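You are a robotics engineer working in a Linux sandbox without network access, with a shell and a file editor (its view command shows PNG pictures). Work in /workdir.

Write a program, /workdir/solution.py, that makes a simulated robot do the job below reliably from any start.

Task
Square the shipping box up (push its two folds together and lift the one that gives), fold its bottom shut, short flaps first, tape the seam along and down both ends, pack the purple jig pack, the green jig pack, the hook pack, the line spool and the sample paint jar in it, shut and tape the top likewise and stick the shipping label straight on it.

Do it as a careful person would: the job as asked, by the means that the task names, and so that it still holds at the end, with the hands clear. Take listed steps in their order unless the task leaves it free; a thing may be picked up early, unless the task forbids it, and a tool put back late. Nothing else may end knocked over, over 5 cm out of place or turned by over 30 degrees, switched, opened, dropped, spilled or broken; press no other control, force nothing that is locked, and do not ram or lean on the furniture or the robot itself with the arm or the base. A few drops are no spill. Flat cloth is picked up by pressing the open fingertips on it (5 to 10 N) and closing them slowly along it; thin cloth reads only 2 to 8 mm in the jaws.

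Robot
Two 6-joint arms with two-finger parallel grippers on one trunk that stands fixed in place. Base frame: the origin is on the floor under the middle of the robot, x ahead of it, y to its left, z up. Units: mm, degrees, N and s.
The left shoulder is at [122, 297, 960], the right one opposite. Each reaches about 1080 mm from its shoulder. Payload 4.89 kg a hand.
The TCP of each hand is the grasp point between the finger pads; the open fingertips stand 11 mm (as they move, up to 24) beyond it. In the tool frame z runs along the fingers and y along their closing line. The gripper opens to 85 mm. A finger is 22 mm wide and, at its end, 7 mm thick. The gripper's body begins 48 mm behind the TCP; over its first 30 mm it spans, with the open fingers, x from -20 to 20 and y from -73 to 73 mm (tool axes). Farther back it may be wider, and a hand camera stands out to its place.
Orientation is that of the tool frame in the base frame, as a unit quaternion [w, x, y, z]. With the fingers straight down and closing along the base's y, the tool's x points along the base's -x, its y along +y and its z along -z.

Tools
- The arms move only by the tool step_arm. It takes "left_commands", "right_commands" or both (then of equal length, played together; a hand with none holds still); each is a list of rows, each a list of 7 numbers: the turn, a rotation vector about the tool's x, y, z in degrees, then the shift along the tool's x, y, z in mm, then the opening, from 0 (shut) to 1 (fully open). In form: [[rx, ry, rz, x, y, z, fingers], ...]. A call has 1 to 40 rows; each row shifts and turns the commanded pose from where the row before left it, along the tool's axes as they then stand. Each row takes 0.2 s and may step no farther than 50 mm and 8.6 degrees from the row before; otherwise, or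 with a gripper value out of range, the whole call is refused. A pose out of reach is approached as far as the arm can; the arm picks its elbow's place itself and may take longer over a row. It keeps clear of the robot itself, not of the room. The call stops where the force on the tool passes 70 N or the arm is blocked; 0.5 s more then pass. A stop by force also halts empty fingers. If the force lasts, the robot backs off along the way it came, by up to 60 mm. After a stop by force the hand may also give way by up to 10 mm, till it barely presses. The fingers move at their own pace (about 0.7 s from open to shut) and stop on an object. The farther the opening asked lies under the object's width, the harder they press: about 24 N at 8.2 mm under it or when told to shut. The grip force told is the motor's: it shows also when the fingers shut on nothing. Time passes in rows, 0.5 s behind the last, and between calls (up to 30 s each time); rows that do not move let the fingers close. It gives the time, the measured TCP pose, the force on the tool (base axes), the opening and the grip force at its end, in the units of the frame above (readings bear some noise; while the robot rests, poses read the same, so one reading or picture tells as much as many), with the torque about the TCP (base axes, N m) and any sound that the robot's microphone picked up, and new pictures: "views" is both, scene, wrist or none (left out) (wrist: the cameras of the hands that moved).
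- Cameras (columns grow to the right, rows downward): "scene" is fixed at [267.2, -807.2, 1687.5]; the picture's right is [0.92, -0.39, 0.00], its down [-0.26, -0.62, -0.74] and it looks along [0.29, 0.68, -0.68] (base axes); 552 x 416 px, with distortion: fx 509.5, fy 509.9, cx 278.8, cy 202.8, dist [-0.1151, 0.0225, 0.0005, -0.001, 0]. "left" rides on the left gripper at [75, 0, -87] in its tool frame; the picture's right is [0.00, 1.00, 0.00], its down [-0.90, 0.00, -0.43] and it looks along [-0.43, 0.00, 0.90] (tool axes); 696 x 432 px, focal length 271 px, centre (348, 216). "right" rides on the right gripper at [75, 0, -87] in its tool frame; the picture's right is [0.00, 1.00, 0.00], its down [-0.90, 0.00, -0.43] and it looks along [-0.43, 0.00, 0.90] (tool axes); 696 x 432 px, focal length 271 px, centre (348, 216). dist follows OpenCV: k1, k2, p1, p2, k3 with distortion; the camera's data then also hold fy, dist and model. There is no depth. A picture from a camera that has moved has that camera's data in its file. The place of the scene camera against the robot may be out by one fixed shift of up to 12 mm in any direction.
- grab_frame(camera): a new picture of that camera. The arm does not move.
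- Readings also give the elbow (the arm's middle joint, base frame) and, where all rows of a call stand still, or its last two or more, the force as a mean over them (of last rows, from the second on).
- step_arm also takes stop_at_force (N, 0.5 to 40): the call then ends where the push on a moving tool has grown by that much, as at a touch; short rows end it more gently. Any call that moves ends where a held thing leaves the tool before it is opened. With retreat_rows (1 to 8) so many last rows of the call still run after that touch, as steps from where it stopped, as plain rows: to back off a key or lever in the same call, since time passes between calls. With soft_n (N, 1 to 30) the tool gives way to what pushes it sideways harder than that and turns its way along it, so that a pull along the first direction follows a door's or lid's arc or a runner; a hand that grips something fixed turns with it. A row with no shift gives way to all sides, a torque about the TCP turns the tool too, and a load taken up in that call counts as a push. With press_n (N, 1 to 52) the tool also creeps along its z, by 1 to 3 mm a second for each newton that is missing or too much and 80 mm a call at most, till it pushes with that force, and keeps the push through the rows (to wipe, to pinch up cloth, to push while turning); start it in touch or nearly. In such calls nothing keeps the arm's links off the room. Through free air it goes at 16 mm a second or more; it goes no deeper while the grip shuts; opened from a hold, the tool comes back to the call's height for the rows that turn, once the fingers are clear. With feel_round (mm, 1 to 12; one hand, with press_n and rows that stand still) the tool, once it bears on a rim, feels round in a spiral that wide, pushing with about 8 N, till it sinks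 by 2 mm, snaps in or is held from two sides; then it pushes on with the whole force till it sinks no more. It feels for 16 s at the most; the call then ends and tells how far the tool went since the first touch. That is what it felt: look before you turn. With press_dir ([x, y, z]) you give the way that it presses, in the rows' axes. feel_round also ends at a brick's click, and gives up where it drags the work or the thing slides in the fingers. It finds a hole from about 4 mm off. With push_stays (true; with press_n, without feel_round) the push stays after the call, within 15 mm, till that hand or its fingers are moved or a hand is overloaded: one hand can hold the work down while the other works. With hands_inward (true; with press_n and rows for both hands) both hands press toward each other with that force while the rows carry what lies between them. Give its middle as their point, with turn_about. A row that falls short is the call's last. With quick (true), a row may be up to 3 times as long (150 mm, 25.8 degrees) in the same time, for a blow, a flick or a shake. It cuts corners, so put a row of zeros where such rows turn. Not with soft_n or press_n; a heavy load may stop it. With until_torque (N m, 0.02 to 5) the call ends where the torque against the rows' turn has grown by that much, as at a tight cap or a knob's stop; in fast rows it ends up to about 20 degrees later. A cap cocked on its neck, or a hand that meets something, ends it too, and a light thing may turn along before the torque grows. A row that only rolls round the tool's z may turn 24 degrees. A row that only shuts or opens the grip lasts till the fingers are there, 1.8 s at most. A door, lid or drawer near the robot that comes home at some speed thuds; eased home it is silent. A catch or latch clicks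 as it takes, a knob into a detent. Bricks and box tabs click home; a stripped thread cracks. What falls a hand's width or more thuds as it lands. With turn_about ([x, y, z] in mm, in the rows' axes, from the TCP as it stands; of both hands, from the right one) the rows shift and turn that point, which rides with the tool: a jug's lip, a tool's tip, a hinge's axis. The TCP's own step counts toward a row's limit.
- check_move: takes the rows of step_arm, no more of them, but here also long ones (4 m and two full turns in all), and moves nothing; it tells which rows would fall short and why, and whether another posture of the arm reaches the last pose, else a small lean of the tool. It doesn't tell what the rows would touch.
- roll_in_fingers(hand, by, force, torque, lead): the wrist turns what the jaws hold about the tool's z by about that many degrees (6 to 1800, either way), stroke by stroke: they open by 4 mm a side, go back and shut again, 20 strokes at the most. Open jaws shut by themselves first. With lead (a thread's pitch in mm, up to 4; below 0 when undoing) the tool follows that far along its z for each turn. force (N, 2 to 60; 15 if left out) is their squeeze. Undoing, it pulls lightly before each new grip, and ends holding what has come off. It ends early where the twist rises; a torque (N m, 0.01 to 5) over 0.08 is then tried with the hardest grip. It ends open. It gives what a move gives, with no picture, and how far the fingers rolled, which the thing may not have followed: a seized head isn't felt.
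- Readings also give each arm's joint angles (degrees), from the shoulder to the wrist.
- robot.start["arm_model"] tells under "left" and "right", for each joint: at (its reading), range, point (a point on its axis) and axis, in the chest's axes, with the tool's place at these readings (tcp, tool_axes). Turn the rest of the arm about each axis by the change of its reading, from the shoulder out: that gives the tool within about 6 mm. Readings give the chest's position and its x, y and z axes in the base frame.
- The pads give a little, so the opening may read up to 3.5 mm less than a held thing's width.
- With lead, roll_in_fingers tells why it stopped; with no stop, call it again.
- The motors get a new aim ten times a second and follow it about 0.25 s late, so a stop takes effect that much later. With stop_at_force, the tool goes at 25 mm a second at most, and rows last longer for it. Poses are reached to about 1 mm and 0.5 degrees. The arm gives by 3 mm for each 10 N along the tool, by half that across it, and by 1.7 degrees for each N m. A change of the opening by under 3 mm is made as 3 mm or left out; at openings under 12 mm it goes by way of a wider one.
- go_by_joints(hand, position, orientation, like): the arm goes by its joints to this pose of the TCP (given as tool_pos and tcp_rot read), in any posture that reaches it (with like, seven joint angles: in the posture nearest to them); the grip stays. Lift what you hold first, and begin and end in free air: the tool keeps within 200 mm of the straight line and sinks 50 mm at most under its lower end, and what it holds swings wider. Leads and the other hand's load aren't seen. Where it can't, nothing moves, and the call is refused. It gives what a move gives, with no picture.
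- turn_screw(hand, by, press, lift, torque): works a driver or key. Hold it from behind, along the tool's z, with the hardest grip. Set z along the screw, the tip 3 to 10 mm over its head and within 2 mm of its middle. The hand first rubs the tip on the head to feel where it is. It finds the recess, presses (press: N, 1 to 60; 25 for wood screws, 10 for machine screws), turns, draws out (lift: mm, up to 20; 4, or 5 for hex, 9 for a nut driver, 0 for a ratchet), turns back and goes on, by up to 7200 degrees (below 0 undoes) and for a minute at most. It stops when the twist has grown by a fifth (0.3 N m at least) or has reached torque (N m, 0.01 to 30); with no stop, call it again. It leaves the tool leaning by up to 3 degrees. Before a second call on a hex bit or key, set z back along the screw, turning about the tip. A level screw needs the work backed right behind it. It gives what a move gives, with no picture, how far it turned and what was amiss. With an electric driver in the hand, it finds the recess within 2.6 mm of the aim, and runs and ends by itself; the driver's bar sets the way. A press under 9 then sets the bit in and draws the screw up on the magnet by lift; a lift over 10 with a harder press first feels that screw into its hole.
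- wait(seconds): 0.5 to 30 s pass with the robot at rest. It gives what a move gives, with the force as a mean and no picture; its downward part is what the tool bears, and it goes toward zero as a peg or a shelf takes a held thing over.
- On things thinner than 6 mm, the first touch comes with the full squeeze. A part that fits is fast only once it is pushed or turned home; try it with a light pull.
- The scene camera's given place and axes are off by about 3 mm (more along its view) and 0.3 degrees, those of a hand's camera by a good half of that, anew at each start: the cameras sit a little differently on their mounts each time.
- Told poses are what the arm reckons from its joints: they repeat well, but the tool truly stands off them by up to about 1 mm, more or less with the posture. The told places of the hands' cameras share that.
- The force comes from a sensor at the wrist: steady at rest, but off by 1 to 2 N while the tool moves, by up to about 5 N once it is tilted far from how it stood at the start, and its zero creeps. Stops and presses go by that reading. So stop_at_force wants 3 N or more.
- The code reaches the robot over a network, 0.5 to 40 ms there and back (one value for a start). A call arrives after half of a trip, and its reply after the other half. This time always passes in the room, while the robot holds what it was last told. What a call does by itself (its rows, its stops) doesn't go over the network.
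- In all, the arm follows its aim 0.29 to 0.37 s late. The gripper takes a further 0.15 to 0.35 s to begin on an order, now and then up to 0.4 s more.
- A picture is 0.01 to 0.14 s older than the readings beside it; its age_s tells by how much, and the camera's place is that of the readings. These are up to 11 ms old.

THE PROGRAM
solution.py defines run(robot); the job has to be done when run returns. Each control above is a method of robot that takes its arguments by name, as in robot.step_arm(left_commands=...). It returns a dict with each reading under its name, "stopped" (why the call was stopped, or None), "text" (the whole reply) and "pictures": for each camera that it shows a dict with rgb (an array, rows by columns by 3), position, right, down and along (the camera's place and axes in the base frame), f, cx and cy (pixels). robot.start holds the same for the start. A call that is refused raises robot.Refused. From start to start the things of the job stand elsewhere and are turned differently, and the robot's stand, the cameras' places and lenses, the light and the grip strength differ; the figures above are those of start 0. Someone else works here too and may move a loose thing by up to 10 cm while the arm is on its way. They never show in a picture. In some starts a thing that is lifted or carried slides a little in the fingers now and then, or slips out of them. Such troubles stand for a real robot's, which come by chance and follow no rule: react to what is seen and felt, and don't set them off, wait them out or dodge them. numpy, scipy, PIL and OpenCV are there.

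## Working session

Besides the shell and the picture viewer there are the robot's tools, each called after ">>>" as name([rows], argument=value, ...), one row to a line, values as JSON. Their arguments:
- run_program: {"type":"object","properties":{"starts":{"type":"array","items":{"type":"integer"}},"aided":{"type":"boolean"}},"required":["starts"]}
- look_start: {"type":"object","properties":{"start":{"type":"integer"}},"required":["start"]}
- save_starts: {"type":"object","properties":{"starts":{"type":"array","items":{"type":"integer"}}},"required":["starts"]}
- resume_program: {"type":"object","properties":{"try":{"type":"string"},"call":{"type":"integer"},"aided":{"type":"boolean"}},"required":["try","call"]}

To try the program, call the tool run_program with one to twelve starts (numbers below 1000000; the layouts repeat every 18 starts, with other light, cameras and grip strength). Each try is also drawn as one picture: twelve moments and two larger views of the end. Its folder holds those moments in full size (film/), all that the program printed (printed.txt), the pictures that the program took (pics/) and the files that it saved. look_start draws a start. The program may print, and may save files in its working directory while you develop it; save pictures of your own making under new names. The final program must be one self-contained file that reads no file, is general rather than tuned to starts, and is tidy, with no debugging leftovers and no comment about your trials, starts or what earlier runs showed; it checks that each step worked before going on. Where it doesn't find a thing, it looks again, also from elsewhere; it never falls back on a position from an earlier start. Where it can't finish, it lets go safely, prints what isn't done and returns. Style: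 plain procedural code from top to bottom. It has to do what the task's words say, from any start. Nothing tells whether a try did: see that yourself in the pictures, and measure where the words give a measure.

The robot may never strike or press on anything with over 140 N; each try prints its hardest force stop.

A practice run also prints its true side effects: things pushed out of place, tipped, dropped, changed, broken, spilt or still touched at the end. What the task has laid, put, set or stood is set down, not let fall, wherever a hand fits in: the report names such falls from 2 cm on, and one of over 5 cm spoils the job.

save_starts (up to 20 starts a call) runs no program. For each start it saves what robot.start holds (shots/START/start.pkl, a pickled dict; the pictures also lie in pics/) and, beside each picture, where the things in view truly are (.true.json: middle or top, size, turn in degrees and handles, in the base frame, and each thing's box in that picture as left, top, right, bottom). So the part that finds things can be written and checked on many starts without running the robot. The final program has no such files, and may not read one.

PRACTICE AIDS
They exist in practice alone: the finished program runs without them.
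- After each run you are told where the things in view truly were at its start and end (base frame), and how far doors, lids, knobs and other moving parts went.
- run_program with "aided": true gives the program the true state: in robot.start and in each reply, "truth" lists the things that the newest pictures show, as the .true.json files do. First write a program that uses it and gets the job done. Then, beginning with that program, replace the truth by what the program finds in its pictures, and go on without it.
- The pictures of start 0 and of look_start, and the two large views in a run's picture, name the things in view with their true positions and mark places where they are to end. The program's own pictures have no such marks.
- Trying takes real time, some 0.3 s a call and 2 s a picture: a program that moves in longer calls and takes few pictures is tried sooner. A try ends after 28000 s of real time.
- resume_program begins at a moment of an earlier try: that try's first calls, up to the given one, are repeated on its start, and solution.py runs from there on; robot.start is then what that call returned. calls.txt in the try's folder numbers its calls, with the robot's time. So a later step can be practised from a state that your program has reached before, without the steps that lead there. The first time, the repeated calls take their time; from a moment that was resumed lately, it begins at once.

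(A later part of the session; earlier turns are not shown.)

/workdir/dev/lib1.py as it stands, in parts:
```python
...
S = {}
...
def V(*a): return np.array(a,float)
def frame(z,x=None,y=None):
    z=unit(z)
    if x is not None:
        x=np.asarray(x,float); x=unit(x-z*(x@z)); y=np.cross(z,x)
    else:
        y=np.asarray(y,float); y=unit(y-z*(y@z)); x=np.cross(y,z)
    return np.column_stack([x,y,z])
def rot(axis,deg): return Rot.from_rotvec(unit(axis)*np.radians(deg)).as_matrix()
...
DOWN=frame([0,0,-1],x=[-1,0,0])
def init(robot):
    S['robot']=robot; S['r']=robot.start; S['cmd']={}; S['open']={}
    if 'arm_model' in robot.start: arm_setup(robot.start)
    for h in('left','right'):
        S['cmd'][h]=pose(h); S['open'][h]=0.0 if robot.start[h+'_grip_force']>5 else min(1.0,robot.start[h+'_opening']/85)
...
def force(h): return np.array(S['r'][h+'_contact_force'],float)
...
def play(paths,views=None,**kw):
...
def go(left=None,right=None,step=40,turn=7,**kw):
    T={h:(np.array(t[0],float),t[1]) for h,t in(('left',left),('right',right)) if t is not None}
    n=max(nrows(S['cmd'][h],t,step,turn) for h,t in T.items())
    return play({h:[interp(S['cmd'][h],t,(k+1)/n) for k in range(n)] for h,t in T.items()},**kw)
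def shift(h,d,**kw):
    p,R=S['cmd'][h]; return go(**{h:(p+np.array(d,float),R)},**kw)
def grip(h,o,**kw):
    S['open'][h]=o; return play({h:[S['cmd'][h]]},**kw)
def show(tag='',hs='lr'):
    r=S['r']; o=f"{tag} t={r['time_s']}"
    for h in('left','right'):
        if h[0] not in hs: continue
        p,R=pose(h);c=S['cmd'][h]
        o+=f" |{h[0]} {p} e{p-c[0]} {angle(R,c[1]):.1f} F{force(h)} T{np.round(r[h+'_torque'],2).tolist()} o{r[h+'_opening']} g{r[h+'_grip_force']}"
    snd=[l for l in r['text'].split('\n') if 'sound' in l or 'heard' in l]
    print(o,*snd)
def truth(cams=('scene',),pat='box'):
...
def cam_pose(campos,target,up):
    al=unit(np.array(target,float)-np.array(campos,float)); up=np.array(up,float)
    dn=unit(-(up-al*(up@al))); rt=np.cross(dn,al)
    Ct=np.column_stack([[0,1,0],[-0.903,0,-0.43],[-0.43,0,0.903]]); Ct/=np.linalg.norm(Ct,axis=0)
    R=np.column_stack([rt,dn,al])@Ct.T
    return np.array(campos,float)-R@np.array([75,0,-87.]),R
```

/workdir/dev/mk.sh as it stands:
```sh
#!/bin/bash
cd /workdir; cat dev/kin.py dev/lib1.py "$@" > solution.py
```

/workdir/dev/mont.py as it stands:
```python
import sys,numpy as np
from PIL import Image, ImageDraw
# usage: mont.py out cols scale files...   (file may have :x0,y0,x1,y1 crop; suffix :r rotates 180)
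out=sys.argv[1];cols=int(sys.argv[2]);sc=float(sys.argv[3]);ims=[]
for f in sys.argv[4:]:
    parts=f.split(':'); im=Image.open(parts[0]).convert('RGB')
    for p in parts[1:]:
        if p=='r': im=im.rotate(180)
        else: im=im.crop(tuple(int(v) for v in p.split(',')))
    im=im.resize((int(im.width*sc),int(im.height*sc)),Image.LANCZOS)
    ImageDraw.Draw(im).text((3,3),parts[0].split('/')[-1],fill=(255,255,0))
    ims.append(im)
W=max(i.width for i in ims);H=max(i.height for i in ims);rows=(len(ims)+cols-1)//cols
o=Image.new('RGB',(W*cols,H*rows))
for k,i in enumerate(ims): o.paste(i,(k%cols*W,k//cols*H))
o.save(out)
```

>>> run_program(starts=[0], aided=true)

```text
start 0: the program ran to its end; ended at 30 s after 17 calls; force stops 1, the hardest at 80 N; side effects: none; picture: runs/006_start0/film.png
truly, at the start (base frame, mm): shipping box middle [774.0, 290.0, 742.0], turned -90.0 degrees; jig pack middle [697.0, 589.0, 754.0], turned 168.0 degrees; shipping box inside top [734.0, 290.0, 833.0], turned -90.0 degrees; jig pack middle [698.0, 499.0, 754.0], turned -4.0 degrees; hook pack middle [681.0, -78.0, 752.0], turned -58.0 degrees; line spool middle [656.0, -291.0, 752.0], turned 163.0 degrees; sample paint jar middle [837.0, 708.0, 767.0], turned 7.0 degrees; shipping label middle [909.0, 542.0, 815.0], turned -121.0 degrees; shipping box left bottom flap middle [687.0, 320.0, 749.0], turned to 0.0 degrees (shut 90.0, open 0.0); shipping box front bottom flap middle [683.0, 290.0, 742.0], turned to 0.0 degrees (shut 90.0, open 0.0); shipping box back bottom flap middle [683.0, 110.0, 752.0], turned to 0.0 degrees (shut 90.0, open 0.0); shipping box right bottom flap middle [687.0, 80.0, 745.0], turned to -0.0 degrees (shut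 90.0, open 0.0); shipping box left wall middle [774.0, 320.0, 749.0], turned to 2.0 degrees (shut 90.0, open 0.0); label feeder middle [924.0, 533.0, 777.0], turned -121.0 degrees; shipping box right wall middle [774.0, 80.0, 745.0], turned to 2.0 degrees (shut 90.0, open 0.0); shipping box back wall middle [774.0, 110.0, 752.0], turned to 178.0 degrees (shut 90.0, open 0.0)
truly, at the end (base frame, mm): shipping box middle [775.0, 349.0, 742.0], turned -90.0 degrees; jig pack middle [697.0, 589.0, 754.0], turned 168.0 degrees; shipping box inside top [736.0, 349.0, 834.0], turned -90.0 degrees; jig pack middle [698.0, 500.0, 754.0], turned -3.0 degrees; hook pack middle [681.0, -78.0, 752.0], turned -58.0 degrees; line spool middle [656.0, -291.0, 752.0], turned 163.0 degrees; sample paint jar middle [837.0, 708.0, 767.0], turned 7.0 degrees; shipping label middle [909.0, 542.0, 815.0], turned -121.0 degrees; shipping box left wall middle [775.0, 379.0, 749.0], turned to 2.0 degrees (shut 90.0, open 0.0); shipping box left top flap middle [863.0, 379.0, 749.0], turned to 0.3 degrees (shut 90.0, open 0.0); shipping box left bottom flap middle [688.0, 380.0, 749.0], turned to 0.4 degrees (shut 90.0, open 0.0); shipping box front top flap middle [866.0, 349.0, 742.0], turned to 0.0 degrees (shut 90.0, open 0.0); shipping box front bottom flap middle [684.0, 350.0, 742.0], turned to -0.1 degrees (shut 90.0, open 0.0); label feeder middle [924.0, 533.0, 777.0], turned -121.0 degrees; shipping box right wall middle [774.0, 139.0, 745.0], turned to 2.0 degrees (shut 90.0, open 0.0); shipping box back wall middle [774.0, 169.0, 752.0], turned to 178.0 degrees (shut 90.0, open 0.0)
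truly, parts that move: shipping box left bottom flap turns from 90 (shut) to 0 (open) degrees: 0 at the start, 0 to 0.4 on the way, 0.4 at the end; shipping box front bottom flap turns from 90 (shut) to 0 (open) degrees: 0 at the start, -0.1 to 0 on the way, -0.1 at the end; shipping box back bottom flap turns from 90 (shut) to 0 (open) degrees: 0 at the start, 0 to 0 on the way, 0 at the end; shipping box right bottom flap turns from 90 (shut) to 0 (open) degrees: -0 at the start, -0.1 to -0 on the way, -0.1 at the end; shipping box left wall turns from 90 (shut) to 0 (open) degrees: 2 at the start, 2 to 2 on the way, 2 at the end; shipping box right wall turns from 90 (shut) to 0 (open) degrees: 2 at the start, 2 to 2 on the way, 2 at the end; shipping box back wall turns from 90 (shut) to 0 (open) degrees: 178 at the start, 178 to 178 on the way, 178 at the end; shipping box right top flap turns from 90 (shut) to 0 (open) degrees: -0 at the start, -0 to -0 on the way, -0 at the end
down t=4.2 |l [774.4 442.7 766.8] e[ 0.4 -0.4  0.5] 0.1 F[-0.3 -0.2 -0.3] T[-0.01, 0.0, -0.04] o0.0 g18.0 |r [774.1   6.2 777.1] e[ 0.1 -0.1  0.3] 0.1 F[-0.6 -0.8 -0.3] T[0.13, -0.07, -0.04] o85.1 g0.0
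near t=5.4 |l [774.3 429.6 766.4] e[ 0.3 -0.5  0.1] 0.3 F[-0.8  0.1 -0.8] T[-0.09, -0.03, -0.01] o0.0 g17.5 |r [773.6  19.9 776.2] e[-0.4  0.6 -0.6] 0.1 F[-0.6 -1.4 -0.3] T[0.2, -0.07, -0.04] o85.1 g0.1
STOP stopped in row 19 (right hand): the force on the tool changed by as much as was asked; the commanded pose now lies on the row's line, as far along as the tool got
push t=9.7 |l [774.1 431.2 767.7] e[0.1 1.1 1.4] 0.2 F[-0.4  0.9 -0.6] T[-0.04, 0.0, -0.04] o0.0 g17.7 |r [774.1  33.8 776.6] e[0. 0. 0.] 0.0 F[-0.8 -1.9 -0.7] T[0.19, -0.08, -0.05] o85.1 g0.5
   TRUTH shipping box:[774.0, 301.0, 742.0] y-90 t0 back B:0 back T:0 back wall:178 inside:[734.0, 301.0, 833.0] y-90 tNone left T:0 left wall:2 right B:-0 right T:-0 right wall:2
[774.1   2.5 745.8]
10 t=12.2 |l [774.5 432.3 768.7] e[0.5 2.2 2.4] 0.4 F[-0.4  3.6  0.8] T[-0.02, 0.02, -0.06] o0.0 g18.5 |r [774.4  37.7 804.5] e[ 0.4 -1.7  0.5] 0.3 F[-0.8 -6.  -0.7] T[0.04, -0.06, -0.06] o85.1 g0.8
   TRUTH back wall:178 left wall:2 right wall:2
45 t=15.3 |l [775.2 436.9 774.8] e[1.2 6.8 8.5] 0.7 F[-0.6 13.1 11.7] T[0.15, -0.01, -0.05] o0.0 g18.3 |r [776.3  79.  900.8] e[ 2.3 -9.5  4.7] 1.1 F[ -1.1 -23.    4.6] T[-0.61, -0.08, 0.0] o85.8 g0.4
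   TRUTH back wall:178 left wall:2 right wall:2
STOP stopped in row 11 (right hand): the force on the tool passed its limit at 80 N (the readings are from after the stop); the commanded pose is now the measured one
90 t=18.0 |l [777.4 448.6 786. ] e[ 3.4 18.5 19.7] 1.9 F[-3.   0.6  4.5] T[-0.14, 0.01, -0.03] o0.0 g14.2 |r [778.9 129.7 953. ] e[0. 0. 0.] 0.0 F[-3.1 -7.   1.5] T[-0.06, 0.04, -0.07] o85.1 g0.2
   TRUTH back wall:178 left wall:2 right wall:2
back t=19.9 |l [777.7 448.9 783.7] e[ 3.7 18.8 17.4] 2.0 F[-0.6 -1.  -1.2] T[0.03, -0.04, -0.02] o0.0 g18.4 |r [780.   70.2 950.4] e[ 1.1  0.5 -2.6] 2.0 F[-0.2 -1.   0. ] T[0.14, -0.01, 0.0] o85.1 g0.0
   TRUTH shipping box:[775.0, 349.0, 742.0] y-90 t0 back wall:178 front B:-0 front T:0 inside:[736.0, 349.0, 834.0] y-90 tNone left B:0 left T:0 left wall:2 right B:-0 right wall:2
   TRUTH back wall:178 left wall:2 right wall:2
```

```bash
cd /workdir; P=runs/006_start0/pics; python3 dev/mont.py /tmp/a.png 3 0.9 $(ls $P/*.png | grep -v 000_ | head -9)
```

```text
(no output)
```

View /tmp/a.png

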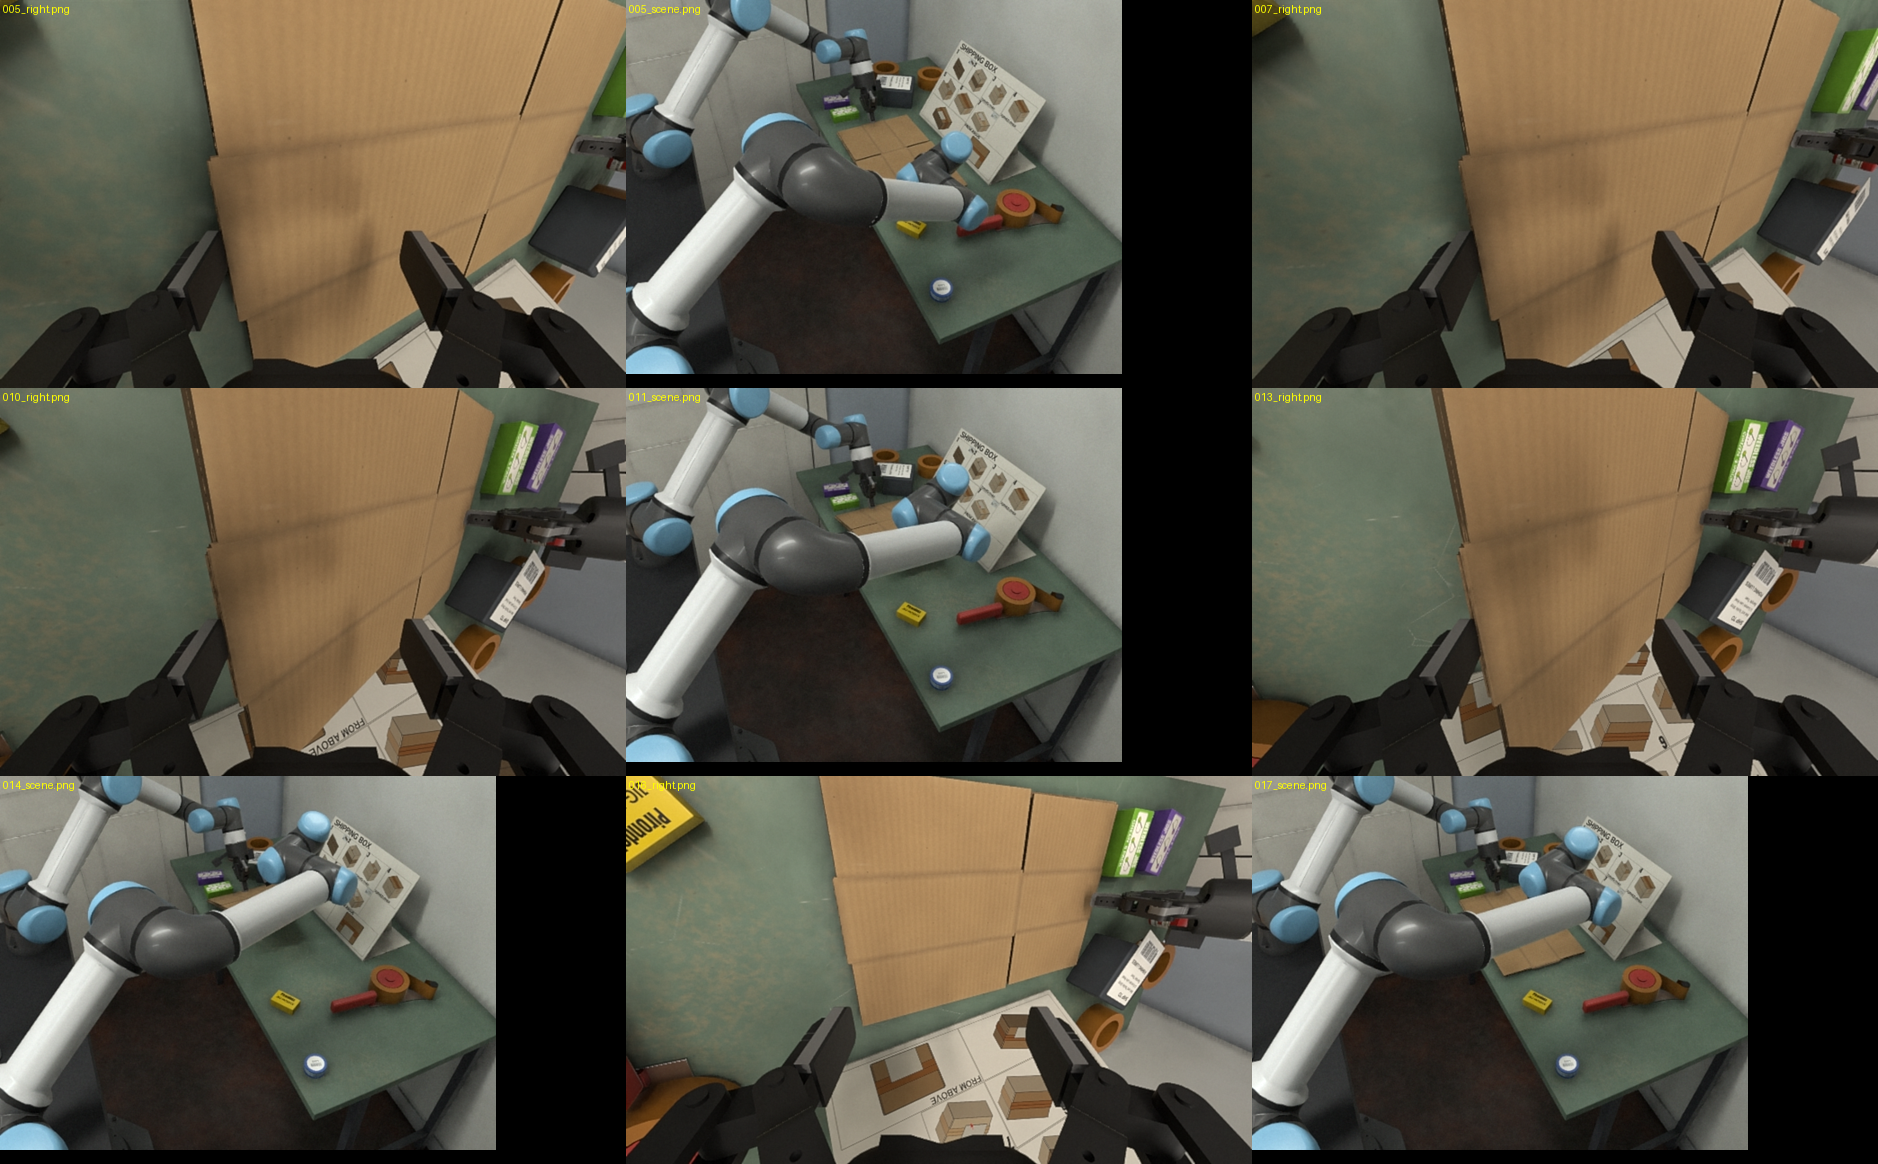

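```bash
cd /workdir; cat > dev/e5.py <<'E'
def run(robot):
    init(robot)
    xc,yl,yb=774,410,170
    Rr=DOWN; Rl=DOWN
    def rp(P): return (np.array(P,float)+V(0,-7,24),Rr)
    def lp(P): return (np.array(P,float)+V(0,7,24),Rl)
    S['open']['left']=0;S['open']['right']=0
    go(right=rp([xc,-25,850]),left=lp([xc,yl+15,850]))
    go(right=rp([xc,-25,752]),left=lp([xc,yl+15,752]),step=20); show('down')
    for h in ('left','right'):
        shift(h,[0,0,-20],step=1,stop_at_force=4); show('table',h[0]); shift(h,[0,0,2.5])
    shift('left',[0,-12,0]);shift('right',[0,12,0])
    for k in range(14):
        go(right=(S['cmd']['right'][0]+V(0,1.5,0),Rr),left=(S['cmd']['left'][0]+V(0,-1.5,0),Rl),step=0.5)
        show(k)
        if force('right')[1]<-8 or k==13: truth(['right'],'wall')
        if force('right')[1]<-55: break
    truth(['left','scene'],'wall')
E
dev/mk.sh dev/e5.py
```

```text
(no output)
```

>>> run_program(starts=[0], aided=true)

```text
start 0: the program ran to its end; ended at 33 s after 36 calls; force stops 0; side effects: wo carton is still touched; wo carton left is still touched; wo carton back is still touched; picture: runs/007_start0/film.png
truly, at the start (base frame, mm): shipping box middle [774.0, 290.0, 742.0], turned -90.0 degrees; jig pack middle [697.0, 589.0, 754.0], turned 168.0 degrees; shipping box inside top [734.0, 290.0, 833.0], turned -90.0 degrees; jig pack middle [698.0, 499.0, 754.0], turned -4.0 degrees; hook pack middle [681.0, -78.0, 752.0], turned -58.0 degrees; line spool middle [656.0, -291.0, 752.0], turned 163.0 degrees; sample paint jar middle [837.0, 708.0, 767.0], turned 7.0 degrees; shipping label middle [909.0, 542.0, 815.0], turned -121.0 degrees; shipping box left bottom flap middle [687.0, 320.0, 749.0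], turned to 0.0 degrees (shut 90.0, open 0.0); shipping box front bottom flap middle [683.0, 290.0, 742.0], turned to 0.0 degrees (shut 90.0, open 0.0); shipping box back bottom flap middle [683.0, 110.0, 752.0], turned to 0.0 degrees (shut 90.0, open 0.0); shipping box right bottom flap middle [687.0, 80.0, 745.0], turned to -0.0 degrees (shut 90.0, open 0.0); shipping box left wall middle [774.0, 320.0, 749.0], turned to 2.0 degrees (shut 90.0, open 0.0); label feeder middle [924.0, 533.0, 777.0], turned -121.0 degrees; shipping box right wall middle [774.0, 80.0, 745.0], turned to 2.0 degrees (shut 90.0, open 0.0); shipping box back wall middle [774.0, 110.0, 752.0], turned to 178.0 degrees (shut 90.0, open 0.0)
truly, at the end (base frame, mm): shipping box middle [775.0, 295.0, 742.0], turned -90.0 degrees; jig pack middle [697.0, 589.0, 754.0], turned 168.0 degrees; shipping box inside top [736.0, 294.0, 834.0], turned -90.0 degrees; jig pack middle [698.0, 499.0, 754.0], turned -4.0 degrees; hook pack middle [681.0, -78.0, 752.0], turned -58.0 degrees; line spool middle [656.0, -291.0, 752.0], turned 163.0 degrees; sample paint jar middle [837.0, 708.0, 767.0], turned 7.0 degrees; shipping label middle [909.0, 542.0, 815.0], turned -121.0 degrees; shipping box left wall middle [775.0, 325.0, 749.0], turned to 2.0 degrees (shut 90.0, open 0.0); shipping box right wall middle [777.0, 85.0, 745.0], turned to 2.0 degrees (shut 90.0, open 0.0); shipping box left top flap middle [862.0, 326.0, 749.0], turned to 0.0 degrees (shut 90.0, open 0.0); shipping box left bottom flap middle [687.0, 324.0, 749.0], turned to 0.0 degrees (shut 90.0, open 0.0); shipping box back wall middle [777.0, 115.0, 752.0], turned to 178.0 degrees (shut 90.0, open 0.0); shipping box right bottom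 flap middle [689.0, 84.0, 745.0], turned to -0.0 degrees (shut 90.0, open 0.0); shipping box front top flap middle [866.0, 296.0, 742.0], turned to 0.0 degrees (shut 90.0, open 0.0); shipping box front bottom flap middle [684.0, 294.0, 742.0], turned to 0.0 degrees (shut 90.0, open 0.0)
truly, parts that move: shipping box left bottom flap turns from 90 (shut) to 0 (open) degrees: 0 at the start, 0 to 0 on the way, 0 at the end; shipping box front bottom flap turns from 90 (shut) to 0 (open) degrees: 0 at the start, 0 to 0 on the way, 0 at the end; shipping box back bottom flap turns from 90 (shut) to 0 (open) degrees: 0 at the start, 0 to 0 on the way, 0 at the end; shipping box right bottom flap turns from 90 (shut) to 0 (open) degrees: -0 at the start, -0 to -0 on the way, -0 at the end; shipping box left wall turns from 90 (shut) to 0 (open) degrees: 2 at the start, 2 to 2 on the way, 2 at the end; shipping box right wall turns from 90 (shut) to 0 (open) degrees: 2 at the start, 2 to 2 on the way, 2 at the end; shipping box back wall turns from 90 (shut) to 0 (open) degrees: 178 at the start, 178 to 178 on the way, 178 at the end; shipping box left top flap turns from 90 (shut) to 0 (open) degrees: 0 at the start, 0 to 0 on the way, 0 at the end
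5, -0.24, 0.02] o0.0 g18.3 |r [774.7 -18.3 766.4] e[ 0.2 -6.1 -0.1] 0.6 F[ -0.3 -15.2   1.9] T[-0.1, -0.07, -0.11] o0.0 g19.1
   TRUTH back wall:178 left wall:2 right wall:2
5 t=22.4 |l [774.2 417.8 766.2] e[ 0.1  6.7 -0.3] 1.0 F[-2.1 17.4  1.4] T[0.37, -0.16, 0.01] o0.0 g17.7 |r [775.1 -18.3 766.7] e[ 0.6 -7.6  0.2] 0.8 F[  0.1 -18.4   1.7] T[-0.15, 0.02, -0.13] o0.0 g19.6
   TRUTH back wall:178 left wall:2 right wall:2
6 t=23.7 |l [774.3 417.6 766.3] e[ 0.2  8.  -0.2] 1.2 F[-1.2 21.5  1.2] T[0.51, -0.14, 0.0] o0.0 g18.1 |r [775.4 -18.2 766.7] e[ 0.9 -9.   0.2] 0.9 F[  1.  -21.7   1.7] T[-0.21, 0.01, -0.17] o0.0 g19.0
   TRUTH back wall:178 left wall:2 right wall:2
7 t=25.0 |l [774.3 417.3 766.6] e[0.2 9.2 0.1] 1.3 F[-2.1 25.3  1.1] T[0.55, -0.12, 0.01] o0.0 g17.7 |r [776.  -17.5 766.6] e[ 1.5 -9.8  0.1] 1.1 F[  0.3 -27.1   1.3] T[-0.28, 0.0, -0.2] o0.0 g19.9
   TRUTH back wall:178 left wall:2 right wall:2
8 t=26.3 |l [774.4 417.  766.9] e[ 0.3 10.4  0.4] 1.5 F[-2.  27.7  1.1] T[0.6, -0.15, 0.02] o0.0 g17.6 |r [776.6 -17.4 766.7] e[  2.1 -11.2   0.2] 1.3 F[  0.4 -29.5   1.4] T[-0.3, 0.01, -0.23] o0.0 g19.4
   TRUTH back wall:178 left wall:2 right wall:2
9 t=27.6 |l [774.3 416.8 766.9] e[ 0.2 11.7  0.4] 1.7 F[-1.4 30.1  0.9] T[0.64, -0.13, 0.03] o0.0 g18.4 |r [776.6 -17.4 766.7] e[  2.1 -12.7   0.2] 1.3 F[  1.  -30.8   1.5] T[-0.34, 0.01, -0.25] o0.0 g19.0
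   TRUTH back wall:178 left wall:2 right wall:2
10 t=28.9 |l [774.3 416.8 767. ] e[ 0.2 13.2  0.5] 2.0 F[-1.8 35.8  0.2] T[0.75, -0.14, 0.01] o0.0 g18.2 |r [776.6 -17.  766.8] e[  2.1 -13.8   0.3] 1.5 F[  0.7 -36.3   1.9] T[-0.43, -0.01, -0.23] o0.0 g19.2
   TRUTH back wall:178 left wall:2 right wall:2
11 t=30.2 |l [774.5 416.8 767.2] e[ 0.4 14.7  0.7] 2.1 F[-2.5 38.7  0.6] T[0.85, -0.12, -0.03] o0.0 g18.1 |r [777.  -16.9 766.7] e[  2.5 -15.2   0.2] 1.6 F[  0.2 -38.8   2.6] T[-0.46, -0.02, -0.24] o0.0 g19.0
   TRUTH back wall:178 left wall:2 right wall:2
12 t=31.5 |l [774.6 416.6 767.5] e[ 0.5 16.   1. ] 2.3 F[-2.1 40.8  0.6] T[0.89, -0.1, 0.01] o0.0 g17.9 |r [777.  -16.6 766.5] e[  2.5 -16.4   0. ] 1.9 F[  0.2 -41.8   2.1] T[-0.51, -0.06, -0.31] o0.0 g19.3
   TRUTH back wall:178 left wall:2 right wall:2
13 t=32.8 |l [774.8 415.9 767.7] e[ 0.7 16.8  1.2] 2.6 F[-2.2 44.9  0.8] T[1.02, -0.16, -0.01] o0.0 g19.6 |r [777.  -16.5 766.5] e[  2.5 -17.8   0. ] 1.9 F[  0.5 -44.8   3. ] T[-0.53, -0.09, -0.33] o0.0 g19.4
   TRUTH back wall:178 left wall:2 right wall:2
   TRUTH back wall:178 left wall:2 right wall:2
```

```bash
cd /workdir; cat > dev/e5.py <<'E'
def run(robot):
    init(robot)
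    xc,yl,yb=774,410,170
    Rr=DOWN; Rl=DOWN
    def rp(P): return (np.array(P,float)+V(0,-7,24),Rr)
    def lp(P): return (np.array(P,float)+V(0,7,24),Rl)
    S['open']['left']=0;S['open']['right']=0
    go(right=rp([xc,-25,850]),left=lp([xc,yl+15,850]))
    go(right=rp([xc,-25,752]),left=lp([xc,yl+15,752]),step=20)
    for h in ('left','right'):
        shift(h,[0,0,-20],step=1,stop_at_force=4); show('table',h[0]); shift(h,[0,0,1.5])
    shift('left',[0,-12,0]);shift('right',[0,12,0])
    go(right=(S['cmd']['right'][0]+V(0,15,0),Rr),left=(S['cmd']['left'][0]+V(0,-15,0),Rl),step=2); show('sq')
    for k in range(4):
        shift('right',[0,0.5*k,6],step=2); show(k); truth(['right'],'wall')
    truth(['left','scene'],'wall')
E
dev/mk.sh dev/e5.py
```

```text
(no output)
```

>>> run_program(starts=[0], aided=true)

```text
start 0: the program ran to its end; ended at 23 s after 19 calls; force stops 0; side effects: wo carton is still touched; wo carton left is still touched; wo carton back is still touched; picture: runs/008_start0/film.png
truly, at the start (base frame, mm): shipping box middle [774.0, 290.0, 742.0], turned -90.0 degrees; jig pack middle [697.0, 589.0, 754.0], turned 168.0 degrees; shipping box inside top [734.0, 290.0, 833.0], turned -90.0 degrees; jig pack middle [698.0, 499.0, 754.0], turned -4.0 degrees; hook pack middle [681.0, -78.0, 752.0], turned -58.0 degrees; line spool middle [656.0, -291.0, 752.0], turned 163.0 degrees; sample paint jar middle [837.0, 708.0, 767.0], turned 7.0 degrees; shipping label middle [909.0, 542.0, 815.0], turned -121.0 degrees; shipping box left bottom flap middle [687.0, 320.0, 749.0], turned to 0.0 degrees (shut 90.0, open 0.0); shipping box front bottom flap middle [683.0, 290.0, 742.0], turned to 0.0 degrees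 (shut 90.0, open 0.0); shipping box back bottom flap middle [683.0, 110.0, 752.0], turned to 0.0 degrees (shut 90.0, open 0.0); shipping box right bottom flap middle [687.0, 80.0, 745.0], turned to -0.0 degrees (shut 90.0, open 0.0); shipping box left wall middle [774.0, 320.0, 749.0], turned to 2.0 degrees (shut 90.0, open 0.0); label feeder middle [924.0, 533.0, 777.0], turned -121.0 degrees; shipping box right wall middle [774.0, 80.0, 745.0], turned to 2.0 degrees (shut 90.0, open 0.0); shipping box back wall middle [774.0, 110.0, 752.0], turned to 178.0 degrees (shut 90.0, open 0.0)
truly, at the end (base frame, mm): shipping box middle [775.0, 295.0, 742.0], turned -90.0 degrees; jig pack middle [697.0, 589.0, 754.0], turned 168.0 degrees; shipping box inside top [735.0, 294.0, 833.0], turned -90.0 degrees; jig pack middle [698.0, 499.0, 754.0], turned -4.0 degrees; hook pack middle [681.0, -78.0, 752.0], turned -58.0 degrees; line spool middle [656.0, -291.0, 752.0], turned 163.0 degrees; sample paint jar middle [837.0, 708.0, 767.0], turned 7.0 degrees; shipping label middle [909.0, 542.0, 815.0], turned -121.0 degrees; shipping box left wall middle [775.0, 326.0, 761.0], turned to 9.7 degrees (shut 90.0, open 0.0); shipping box right wall middle [777.0, 85.0, 757.0], turned to 9.7 degrees (shut 90.0, open 0.0); shipping box left top flap middle [862.0, 327.0, 761.0], turned to 0.0 degrees (shut 90.0, open 0.0); shipping box left bottom flap middle [687.0, 326.0, 761.0], turned to 0.0 degrees (shut 90.0, open 0.0); shipping box back wall middle [776.0, 117.0, 776.0], turned to 170.3 degrees (shut 90.0, open 0.0); shipping box right bottom flap middle [689.0, 85.0, 757.0], turned to -0.0 degrees (shut 90.0, open 0.0); shipping box front bottom flap middle [684.0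, 294.0, 742.0], turned to 0.0 degrees (shut 90.0, open 0.0); shipping box back bottom flap middle [685.0, 117.0, 776.0], turned to 0.0 degrees (shut 90.0, open 0.0)
truly, parts that move: shipping box left bottom flap turns from 90 (shut) to 0 (open) degrees: 0 at the start, 0 to 0 on the way, 0 at the end; shipping box front bottom flap turns from 90 (shut) to 0 (open) degrees: 0 at the start, 0 to 0 on the way, 0 at the end; shipping box back bottom flap turns from 90 (shut) to 0 (open) degrees: 0 at the start, 0 to 0 on the way, 0 at the end; shipping box right bottom flap turns from 90 (shut) to 0 (open) degrees: -0 at the start, -0 to -0 on the way, -0 at the end; shipping box left wall turns from 90 (shut) to 0 (open) degrees: 2 at the start, 2 to 9.7 on the way, 9.7 at the end; shipping box right wall turns from 90 (shut) to 0 (open) degrees: 2 at the start, 2 to 9.7 on the way, 9.7 at the end; shipping box back wall turns from 90 (shut) to 0 (open) degrees: 178 at the start, 170.3 to 178 on the way, 170.3 at the end; shipping box left top flap turns from 90 (shut) to 0 (open) degrees: 0 at the start, 0 to 0 on the way, 0 at the end
STOP stopped in row 15 (left hand): the force on the tool changed by as much as was asked; the commanded pose now lies on the row's line, as far along as the tool got
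table t=7.4 |l [774.3 431.9 764. ] e[0. 0. 0.] 0.0 F[-0.5 -0.2  0.7] T[0.02, -0.08, 0.02] o0.0 g18.3
STOP stopped in row 16 (right hand): the force on the tool changed by as much as was asked; the commanded pose now lies on the row's line, as far along as the tool got
table t=12.1 |r [774.2 -31.6 764. ] e[0. 0. 0.] 0.0 F[-0.3  0.1  0.5] T[-0.01, -0.04, 0.0] o0.0 g19.4
sq t=17.0 |l [774.4 417.  766.7] e[ 0.1 12.1  1.2] 1.8 F[-2.7 32.7  1.9] T[0.58, -0.16, 0.01] o0.0 g17.5 |r [776.7 -17.  765.9] e[  2.5 -12.4   0.4] 1.4 F[  0.1 -34.2   1.5] T[-0.39, -0.05, -0.25] o0.0 g19.2
0 t=18.3 |l [774.4 417.1 766.8] e[ 0.1 12.2  1.3] 1.8 F[-2.6 32.9  2.4] T[0.61, -0.15, 0.01] o0.0 g17.3 |r [776.4 -16.7 770.3] e[  2.2 -12.1  -1.2] 1.4 F[  0.6 -32.9   0.6] T[-0.39, -0.05, -0.25] o0.0 g19.3
   TRUTH back wall:177 left wall:3 right wall:3
1 t=19.8 |l [774.4 417.1 766.8] e[ 0.1 12.2  1.3] 1.8 F[-2.2 32.7  2.4] T[0.62, -0.09, -0.04] o0.0 g18.2 |r [776.2 -16.4 776.9] e[  2.  -12.3  -0.6] 1.3 F[  1.  -31.5   1.5] T[-0.38, -0.02, -0.24] o0.0 g19.0
   TRUTH back wall:174 left wall:6 right wall:6
2 t=21.2 |l [774.4 417.2 766.9] e[ 0.1 12.3  1.4] 1.8 F[-2.3 33.   2.4] T[0.62, -0.15, 0.0] o0.0 g18.0 |r [776.2 -15.7 783.5] e[  2.  -12.6   0. ] 1.3 F[ -0.4 -33.1   2.4] T[-0.34, -0.07, -0.23] o0.0 g19.8
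   TRUTH back wall:172 left wall:8 right wall:8
3 t=22.7 |l [774.4 417.2 766.9] e[ 0.1 12.3  1.4] 1.8 F[-2.2 33.4  2.3] T[0.61, -0.14, 0.02] o0.0 g18.0 |r [776.3 -14.5 790. ] e[  2.1 -12.9   0.5] 1.4 F[  0.4 -35.1   4. ] T[-0.39, -0.04, -0.26] o0.0 g18.8
   TRUTH back wall:170 left wall:10 right wall:10
   TRUTH back wall:170 left wall:10 right wall:10
```

```bash
cd /workdir; cat > dev/e6.py <<'E'
def tipat(P,R,off): return (np.array(P,float)-R@np.array(off,float),R)
def run(robot):
    init(robot)
    xc,yl,yb=774,410,170
    Rr=DOWN; Rl=DOWN
    def rp(P,R=DOWN): return tipat(P,R,(0,7,24))
    def lp(P,R=DOWN): return tipat(P,R,(0,-7,24))
    S['open']['left']=0;S['open']['right']=0
    go(right=rp([xc,-25,850]),left=lp([xc,yl+15,850]))
    go(right=rp([xc,-25,741.5]),left=lp([xc,yl+15,741.5]),step=20)
    go(right=rp([xc,-13,741.5]),left=lp([xc,yl+3,741.5]))
    go(right=rp([xc,0,741.5]),left=lp([xc,yl-14,741.5]),step=2); show('sq')
    shift('right',[0,0,18],step=3); show('lift')
    go(right=rp([xc,-8,775]),left=lp([xc,yl,741.5]),step=3); show('ease'); truth(['right'],'wall|box')
    def arc(t,R=DOWN): 
        t=np.radians(t); return rp([xc,yb-180*np.cos(t)-2*np.sin(t),743+180*np.sin(t)-10],R)
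    n=12
    play({'right':[arc(14+k*3,rot(X,k*2.5)@DOWN) for k in range(1,n+1)],'left':[lp([xc,yl,741.5+k*0.6],rot(X,-k*3)@DOWN) for k in range(1,n+1)]}); show('50'); truth(['right','scene'],'wall')
    R=rot(X,30)@DOWN
    last=50
    for top in (90,100,110):
        play({'right':[arc(t,R) for t in np.arange(last,top+0.1,2.5)]}); show(top); truth(['left'],'wall')
        last=top-30
        play({'right':[arc(t,R) for t in np.arange(top,last-0.1,-5)]}); show('back'); truth(['left'],'wall')
    shift('right',[0,-60,0],step=10); show('back'); truth(['right','scene'])
    robot.wait(seconds=10); truth(['left'],'wall')
E
dev/mk.sh dev/e6.py
```

```text
(no output)
```

>>> run_program(starts=[0], aided=true)

```text
start 0: the program ran to its end; ended at 45 s after 27 calls; force stops 0; side effects: wo carton back is still touched; picture: runs/009_start0/film.png
truly, at the start (base frame, mm): shipping box middle [774.0, 290.0, 742.0], turned -90.0 degrees; jig pack middle [697.0, 589.0, 754.0], turned 168.0 degrees; shipping box inside top [734.0, 290.0, 833.0], turned -90.0 degrees; jig pack middle [698.0, 499.0, 754.0], turned -4.0 degrees; hook pack middle [681.0, -78.0, 752.0], turned -58.0 degrees; line spool middle [656.0, -291.0, 752.0], turned 163.0 degrees; sample paint jar middle [837.0, 708.0, 767.0], turned 7.0 degrees; shipping label middle [909.0, 542.0, 815.0], turned -121.0 degrees; shipping box left bottom flap middle [687.0, 320.0, 749.0], turned to 0.0 degrees (shut 90.0, open 0.0); shipping box front bottom flap middle [683.0, 290.0, 742.0], turned to 0.0 degrees (shut 90.0, open 0.0); shipping box back bottom flap middle [683.0, 110.0, 752.0], turned to 0.0 degrees (shut 90.0, open 0.0); shipping box right bottom flap middle [687.0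, 80.0, 745.0], turned to -0.0 degrees (shut 90.0, open 0.0); shipping box left wall middle [774.0, 320.0, 749.0], turned to 2.0 degrees (shut 90.0, open 0.0); label feeder middle [924.0, 533.0, 777.0], turned -121.0 degrees; shipping box right wall middle [774.0, 80.0, 745.0], turned to 2.0 degrees (shut 90.0, open 0.0); shipping box back wall middle [774.0, 110.0, 752.0], turned to 178.0 degrees (shut 90.0, open 0.0)
truly, at the end (base frame, mm): shipping box middle [773.0, 91.0, 742.0], turned -90.0 degrees; jig pack middle [697.0, 589.0, 754.0], turned 168.0 degrees; shipping box inside top [734.0, 91.0, 833.0], turned -90.0 degrees; jig pack middle [698.0, 499.0, 754.0], turned -4.0 degrees; hook pack middle [681.0, -78.0, 752.0], turned -58.0 degrees; line spool middle [656.0, -291.0, 752.0], turned 163.0 degrees; shipping label middle [909.0, 542.0, 815.0], turned -121.0 degrees; shipping box right wall middle [773.0, 13.0, 823.0], turned to 118.7 degrees (shut 90.0, open 0.0); shipping box back wall middle [773.0, 177.0, 903.0], turned to 61.3 degrees (shut 90.0, open 0.0); shipping box right top flap middle [861.0, 12.0, 823.0], turned to 0.0 degrees (shut 90.0, open 0.0); shipping box right bottom flap middle [686.0, 13.0, 823.0], turned to 0.1 degrees (shut 90.0, open 0.0); shipping box back top flap middle [865.0, 177.0, 903.0], turned to 0.0 degrees (shut 90.0, open 0.0); shipping box back bottom flap middle [682.0, 177.0, 903.0], turned to 0.1 degrees (shut 90.0, open 0.0); shipping box left wall middle [773.0, 256.0, 822.0], turned to 118.7 degrees (shut 90.0, open 0.0); label feeder middle [924.0, 533.0, 777.0], turned -121.0 degrees; shipping box left top flap middle [861.0, 256.0, 822.0], turned to 0.0 degrees (shut 90.0, open 0.0)
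truly, parts that move: shipping box left bottom flap turns from 90 (shut) to 0 (open) degrees: 0 at the start, 0 to 0 on the way, 0 at the end; shipping box front bottom flap turns from 90 (shut) to 0 (open) degrees: 0 at the start, 0 to 0 on the way, 0 at the end; shipping box back bottom flap turns from 90 (shut) to 0 (open) degrees: 0 at the start, 0 to 0.1 on the way, 0.1 at the end; shipping box right bottom flap turns from 90 (shut) to 0 (open) degrees: -0 at the start, -0 to 0.1 on the way, 0.1 at the end; shipping box left wall turns from 90 (shut) to 0 (open) degrees: 2 at the start, 2 to 126.6 on the way, 118.7 at the end; shipping box right wall turns from 90 (shut) to 0 (open) degrees: 2 at the start, 2 to 126.6 on the way, 118.7 at the end; shipping box back wall turns from 90 (shut) to 0 (open) degrees: 178 at the start, 53.4 to 178 on the way, 61.3 at the end; shipping box left top flap turns from 90 (shut) to 0 (open) degrees: 0 at the start, 0 to 0 on the way, 0 at the end
.5  2.6  2.2] T[0.14, -0.01, 0.0] o0.0 g18.2 |r [773.4 -16.8 798.6] e[-0.6 -1.8 -0.4] 0.1 F[-0.5 -4.3 -0.7] T[-0.06, -0.08, -0.04] o0.0 g19.3
   TRUTH shipping box:[774.0, 292.0, 745.0] y-90 t1 back wall:171 front T:0 inside:[734.0, 294.0, 836.0] y-90 tNone left B:0 left T:0 left wall:9 right B:-0 right T:-0 right wall:9
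50 t=14.4 |l [774.2 430.4 764.1] e[0.2 0.6 0.1] 0.2 F[-0.7  1.3 -2.5] T[0.06, -0.03, -0.03] o0.0 g18.1 |r [774.3  33.8 889.1] e[ 0.3 -0.9  0.9] 0.1 F[-0.8 -3.5 -0.5] T[0.19, -0.1, -0.05] o0.0 g18.9
   TRUTH back wall:131 left wall:49 right wall:49
90 t=18.5 |l [774.  431.4 764.6] e[0.  1.6 0.6] 0.3 F[-0.2  4.2 -2.2] T[0.0, 0.0, -0.03] o0.0 g18.1 |r [774.  149.9 935. ] e[ 0.  -0.   4.7] 0.4 F[-0.8 -2.7  8.3] T[0.29, 0.0, -0.05] o0.0 g19.7
   TRUTH back wall:90 left wall:90 right wall:90
back t=20.6 |l [774.  430.3 764.9] e[0.  0.5 0.9] 0.3 F[-0.4  1.  -0.1] T[-0.08, 0.0, -0.06] o0.0 g17.9 |r [773.9  60.  907.7] e[-0.1 -0.2  1.5] 0.3 F[-1.6 -3.2  2.1] T[0.16, -0.01, 0.0] o0.0 g19.4
   TRUTH back wall:121 left wall:59 right wall:59
100 t=24.7 |l [773.6 430.7 763.8] e[-0.4  0.9 -0.2] 0.5 F[-0.3  3.  -2.6] T[-0.36, 0.0, -0.12] o0.0 g18.4 |r [773.6 179.9 926.7] e[-0.4 -1.3 -0.9] 0.2 F[ 0.1 -4.2 -0.2] T[0.09, 0.0, 0.0] o0.0 g19.0
   TRUTH back wall:68 left wall:112 right wall:112
back t=26.8 |l [774.  429.8 764.7] e[0.  0.  0.7] 0.3 F[ 0.1 -0.5 -1.8] T[-0.1, 0.07, -0.08] o0.0 g18.2 |r [773.4  88.4 919.1] e[-0.6 -0.1 -0.3] 0.2 F[-1.2 -1.7 -0.8] T[0.2, -0.11, -0.07] o0.0 g19.1
   TRUTH back wall:102 left wall:78 right wall:78
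110 t=30.9 |l [773.9 430.2 764.3] e[-0.1  0.4  0.3] 0.4 F[-0.2  1.5 -2.2] T[-0.21, 0.02, -0.06] o0.0 g18.1 |r [774.  211.8 920.4] e[0.  0.2 1. ] 0.1 F[-0.7 -2.3  1.9] T[0.25, -0.09, -0.04] o0.0 g19.3
   TRUTH back wall:53 left wall:127 right wall:127
back t=33.0 |l [774.1 429.6 764.6] e[ 0.1 -0.2  0.6] 0.2 F[ 0.  -0.4 -1. ] T[-0.05, 0.05, -0.09] o0.0 g18.0 |r [774.1 118.  928.1] e[ 0.1 -0.7  0.5] 0.3 F[-0.8  0.2  1.9] T[0.18, -0.03, -0.01] o0.0 g19.1
   TRUTH back wall:62 left wall:118 right wall:118
back t=34.8 |l [774.  429.6 764.6] e[ 0.  -0.2  0.6] 0.2 F[ 0.  -0.1 -0.9] T[-0.09, 0.05, -0.09] o0.0 g18.0 |r [773.8  58.1 927.9] e[-0.2 -0.6  0.3] 0.3 F[-0.8  1.1  3. ] T[0.12, -0.05, -0.05] o0.0 g19.3
   TRUTH shipping box:[773.0, 91.0, 742.0] y-90 t0 back B:0 back T:0 back wall:61 inside:[734.0, 91.0, 833.0] y-90 tNone left T:0 left wall:119 right B:0 right T:0 right wall:119
   TRUTH back wall:61 left wall:119 right wall:119
```

```bash
cd /workdir
cat > dev/e7.py <<'E'
def run(robot):
    init(robot)
    FW=frame([0,0,-1],x=[1,0,0])
    go(right=([560,-60,1000],DOWN),left=([560,500,1100],DOWN))
    go(left=cam_pose([560,330,1100],[560,-60,1230],[0,0,1]),views='wrist'); show()
    grip('right',0)
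    go(right=([560,-60,1000],rot(Z,90)@DOWN)); robot.grab_frame(camera='left'); show()
    grip('right',1); robot.grab_frame(camera='left')
    go(left=([560,500,1100],DOWN))
    g=V(933,-153,769); G=rot(Z,-5)
    Rg=G@frame([1,0,-1],x=[1,0,0])
    go(right=([700,-160,950],rot(Z,170)@DOWN))
    print(S['r']['right_joint angles'])
    S['open']['right']=0.6
    P=g+G@V(-76,-16,-2)
    go(right=(P+V(0,0,100),Rg),views='wrist'); show(); print(S['r']['right_joint angles'])
    go(right=(P,Rg),step=10); show('at','r')
    grip('right',0,views='both'); show('grip','r')
    shift('right',[0,0,60],step=10); show('lift','r'); truth(['right'],'gun')
    go(right=([620,-158,950],Rg),step=25); show('up','r'); truth(['scene'],'gun')
    G2=np.column_stack([X,Z,-Y]); R2=G2@G.T@Rg
    go(right=([520,-100,1000],R2),step=25); show('side','r'); truth(['right'],'gun'); print(S['r']['right_joint angles'])
    go(left=cam_pose([610,220,1000],[610,-100,1090],[0,0,1]),views='both'); show()
    go(left=cam_pose([720,100,1000],[720,-100,1040],[0,0,1]),views='wrist'); show()
    print(truth(['right'],'gun')['red tape gun'])
E
dev/mk.sh dev/e7.py
```

```text
(no output)
```

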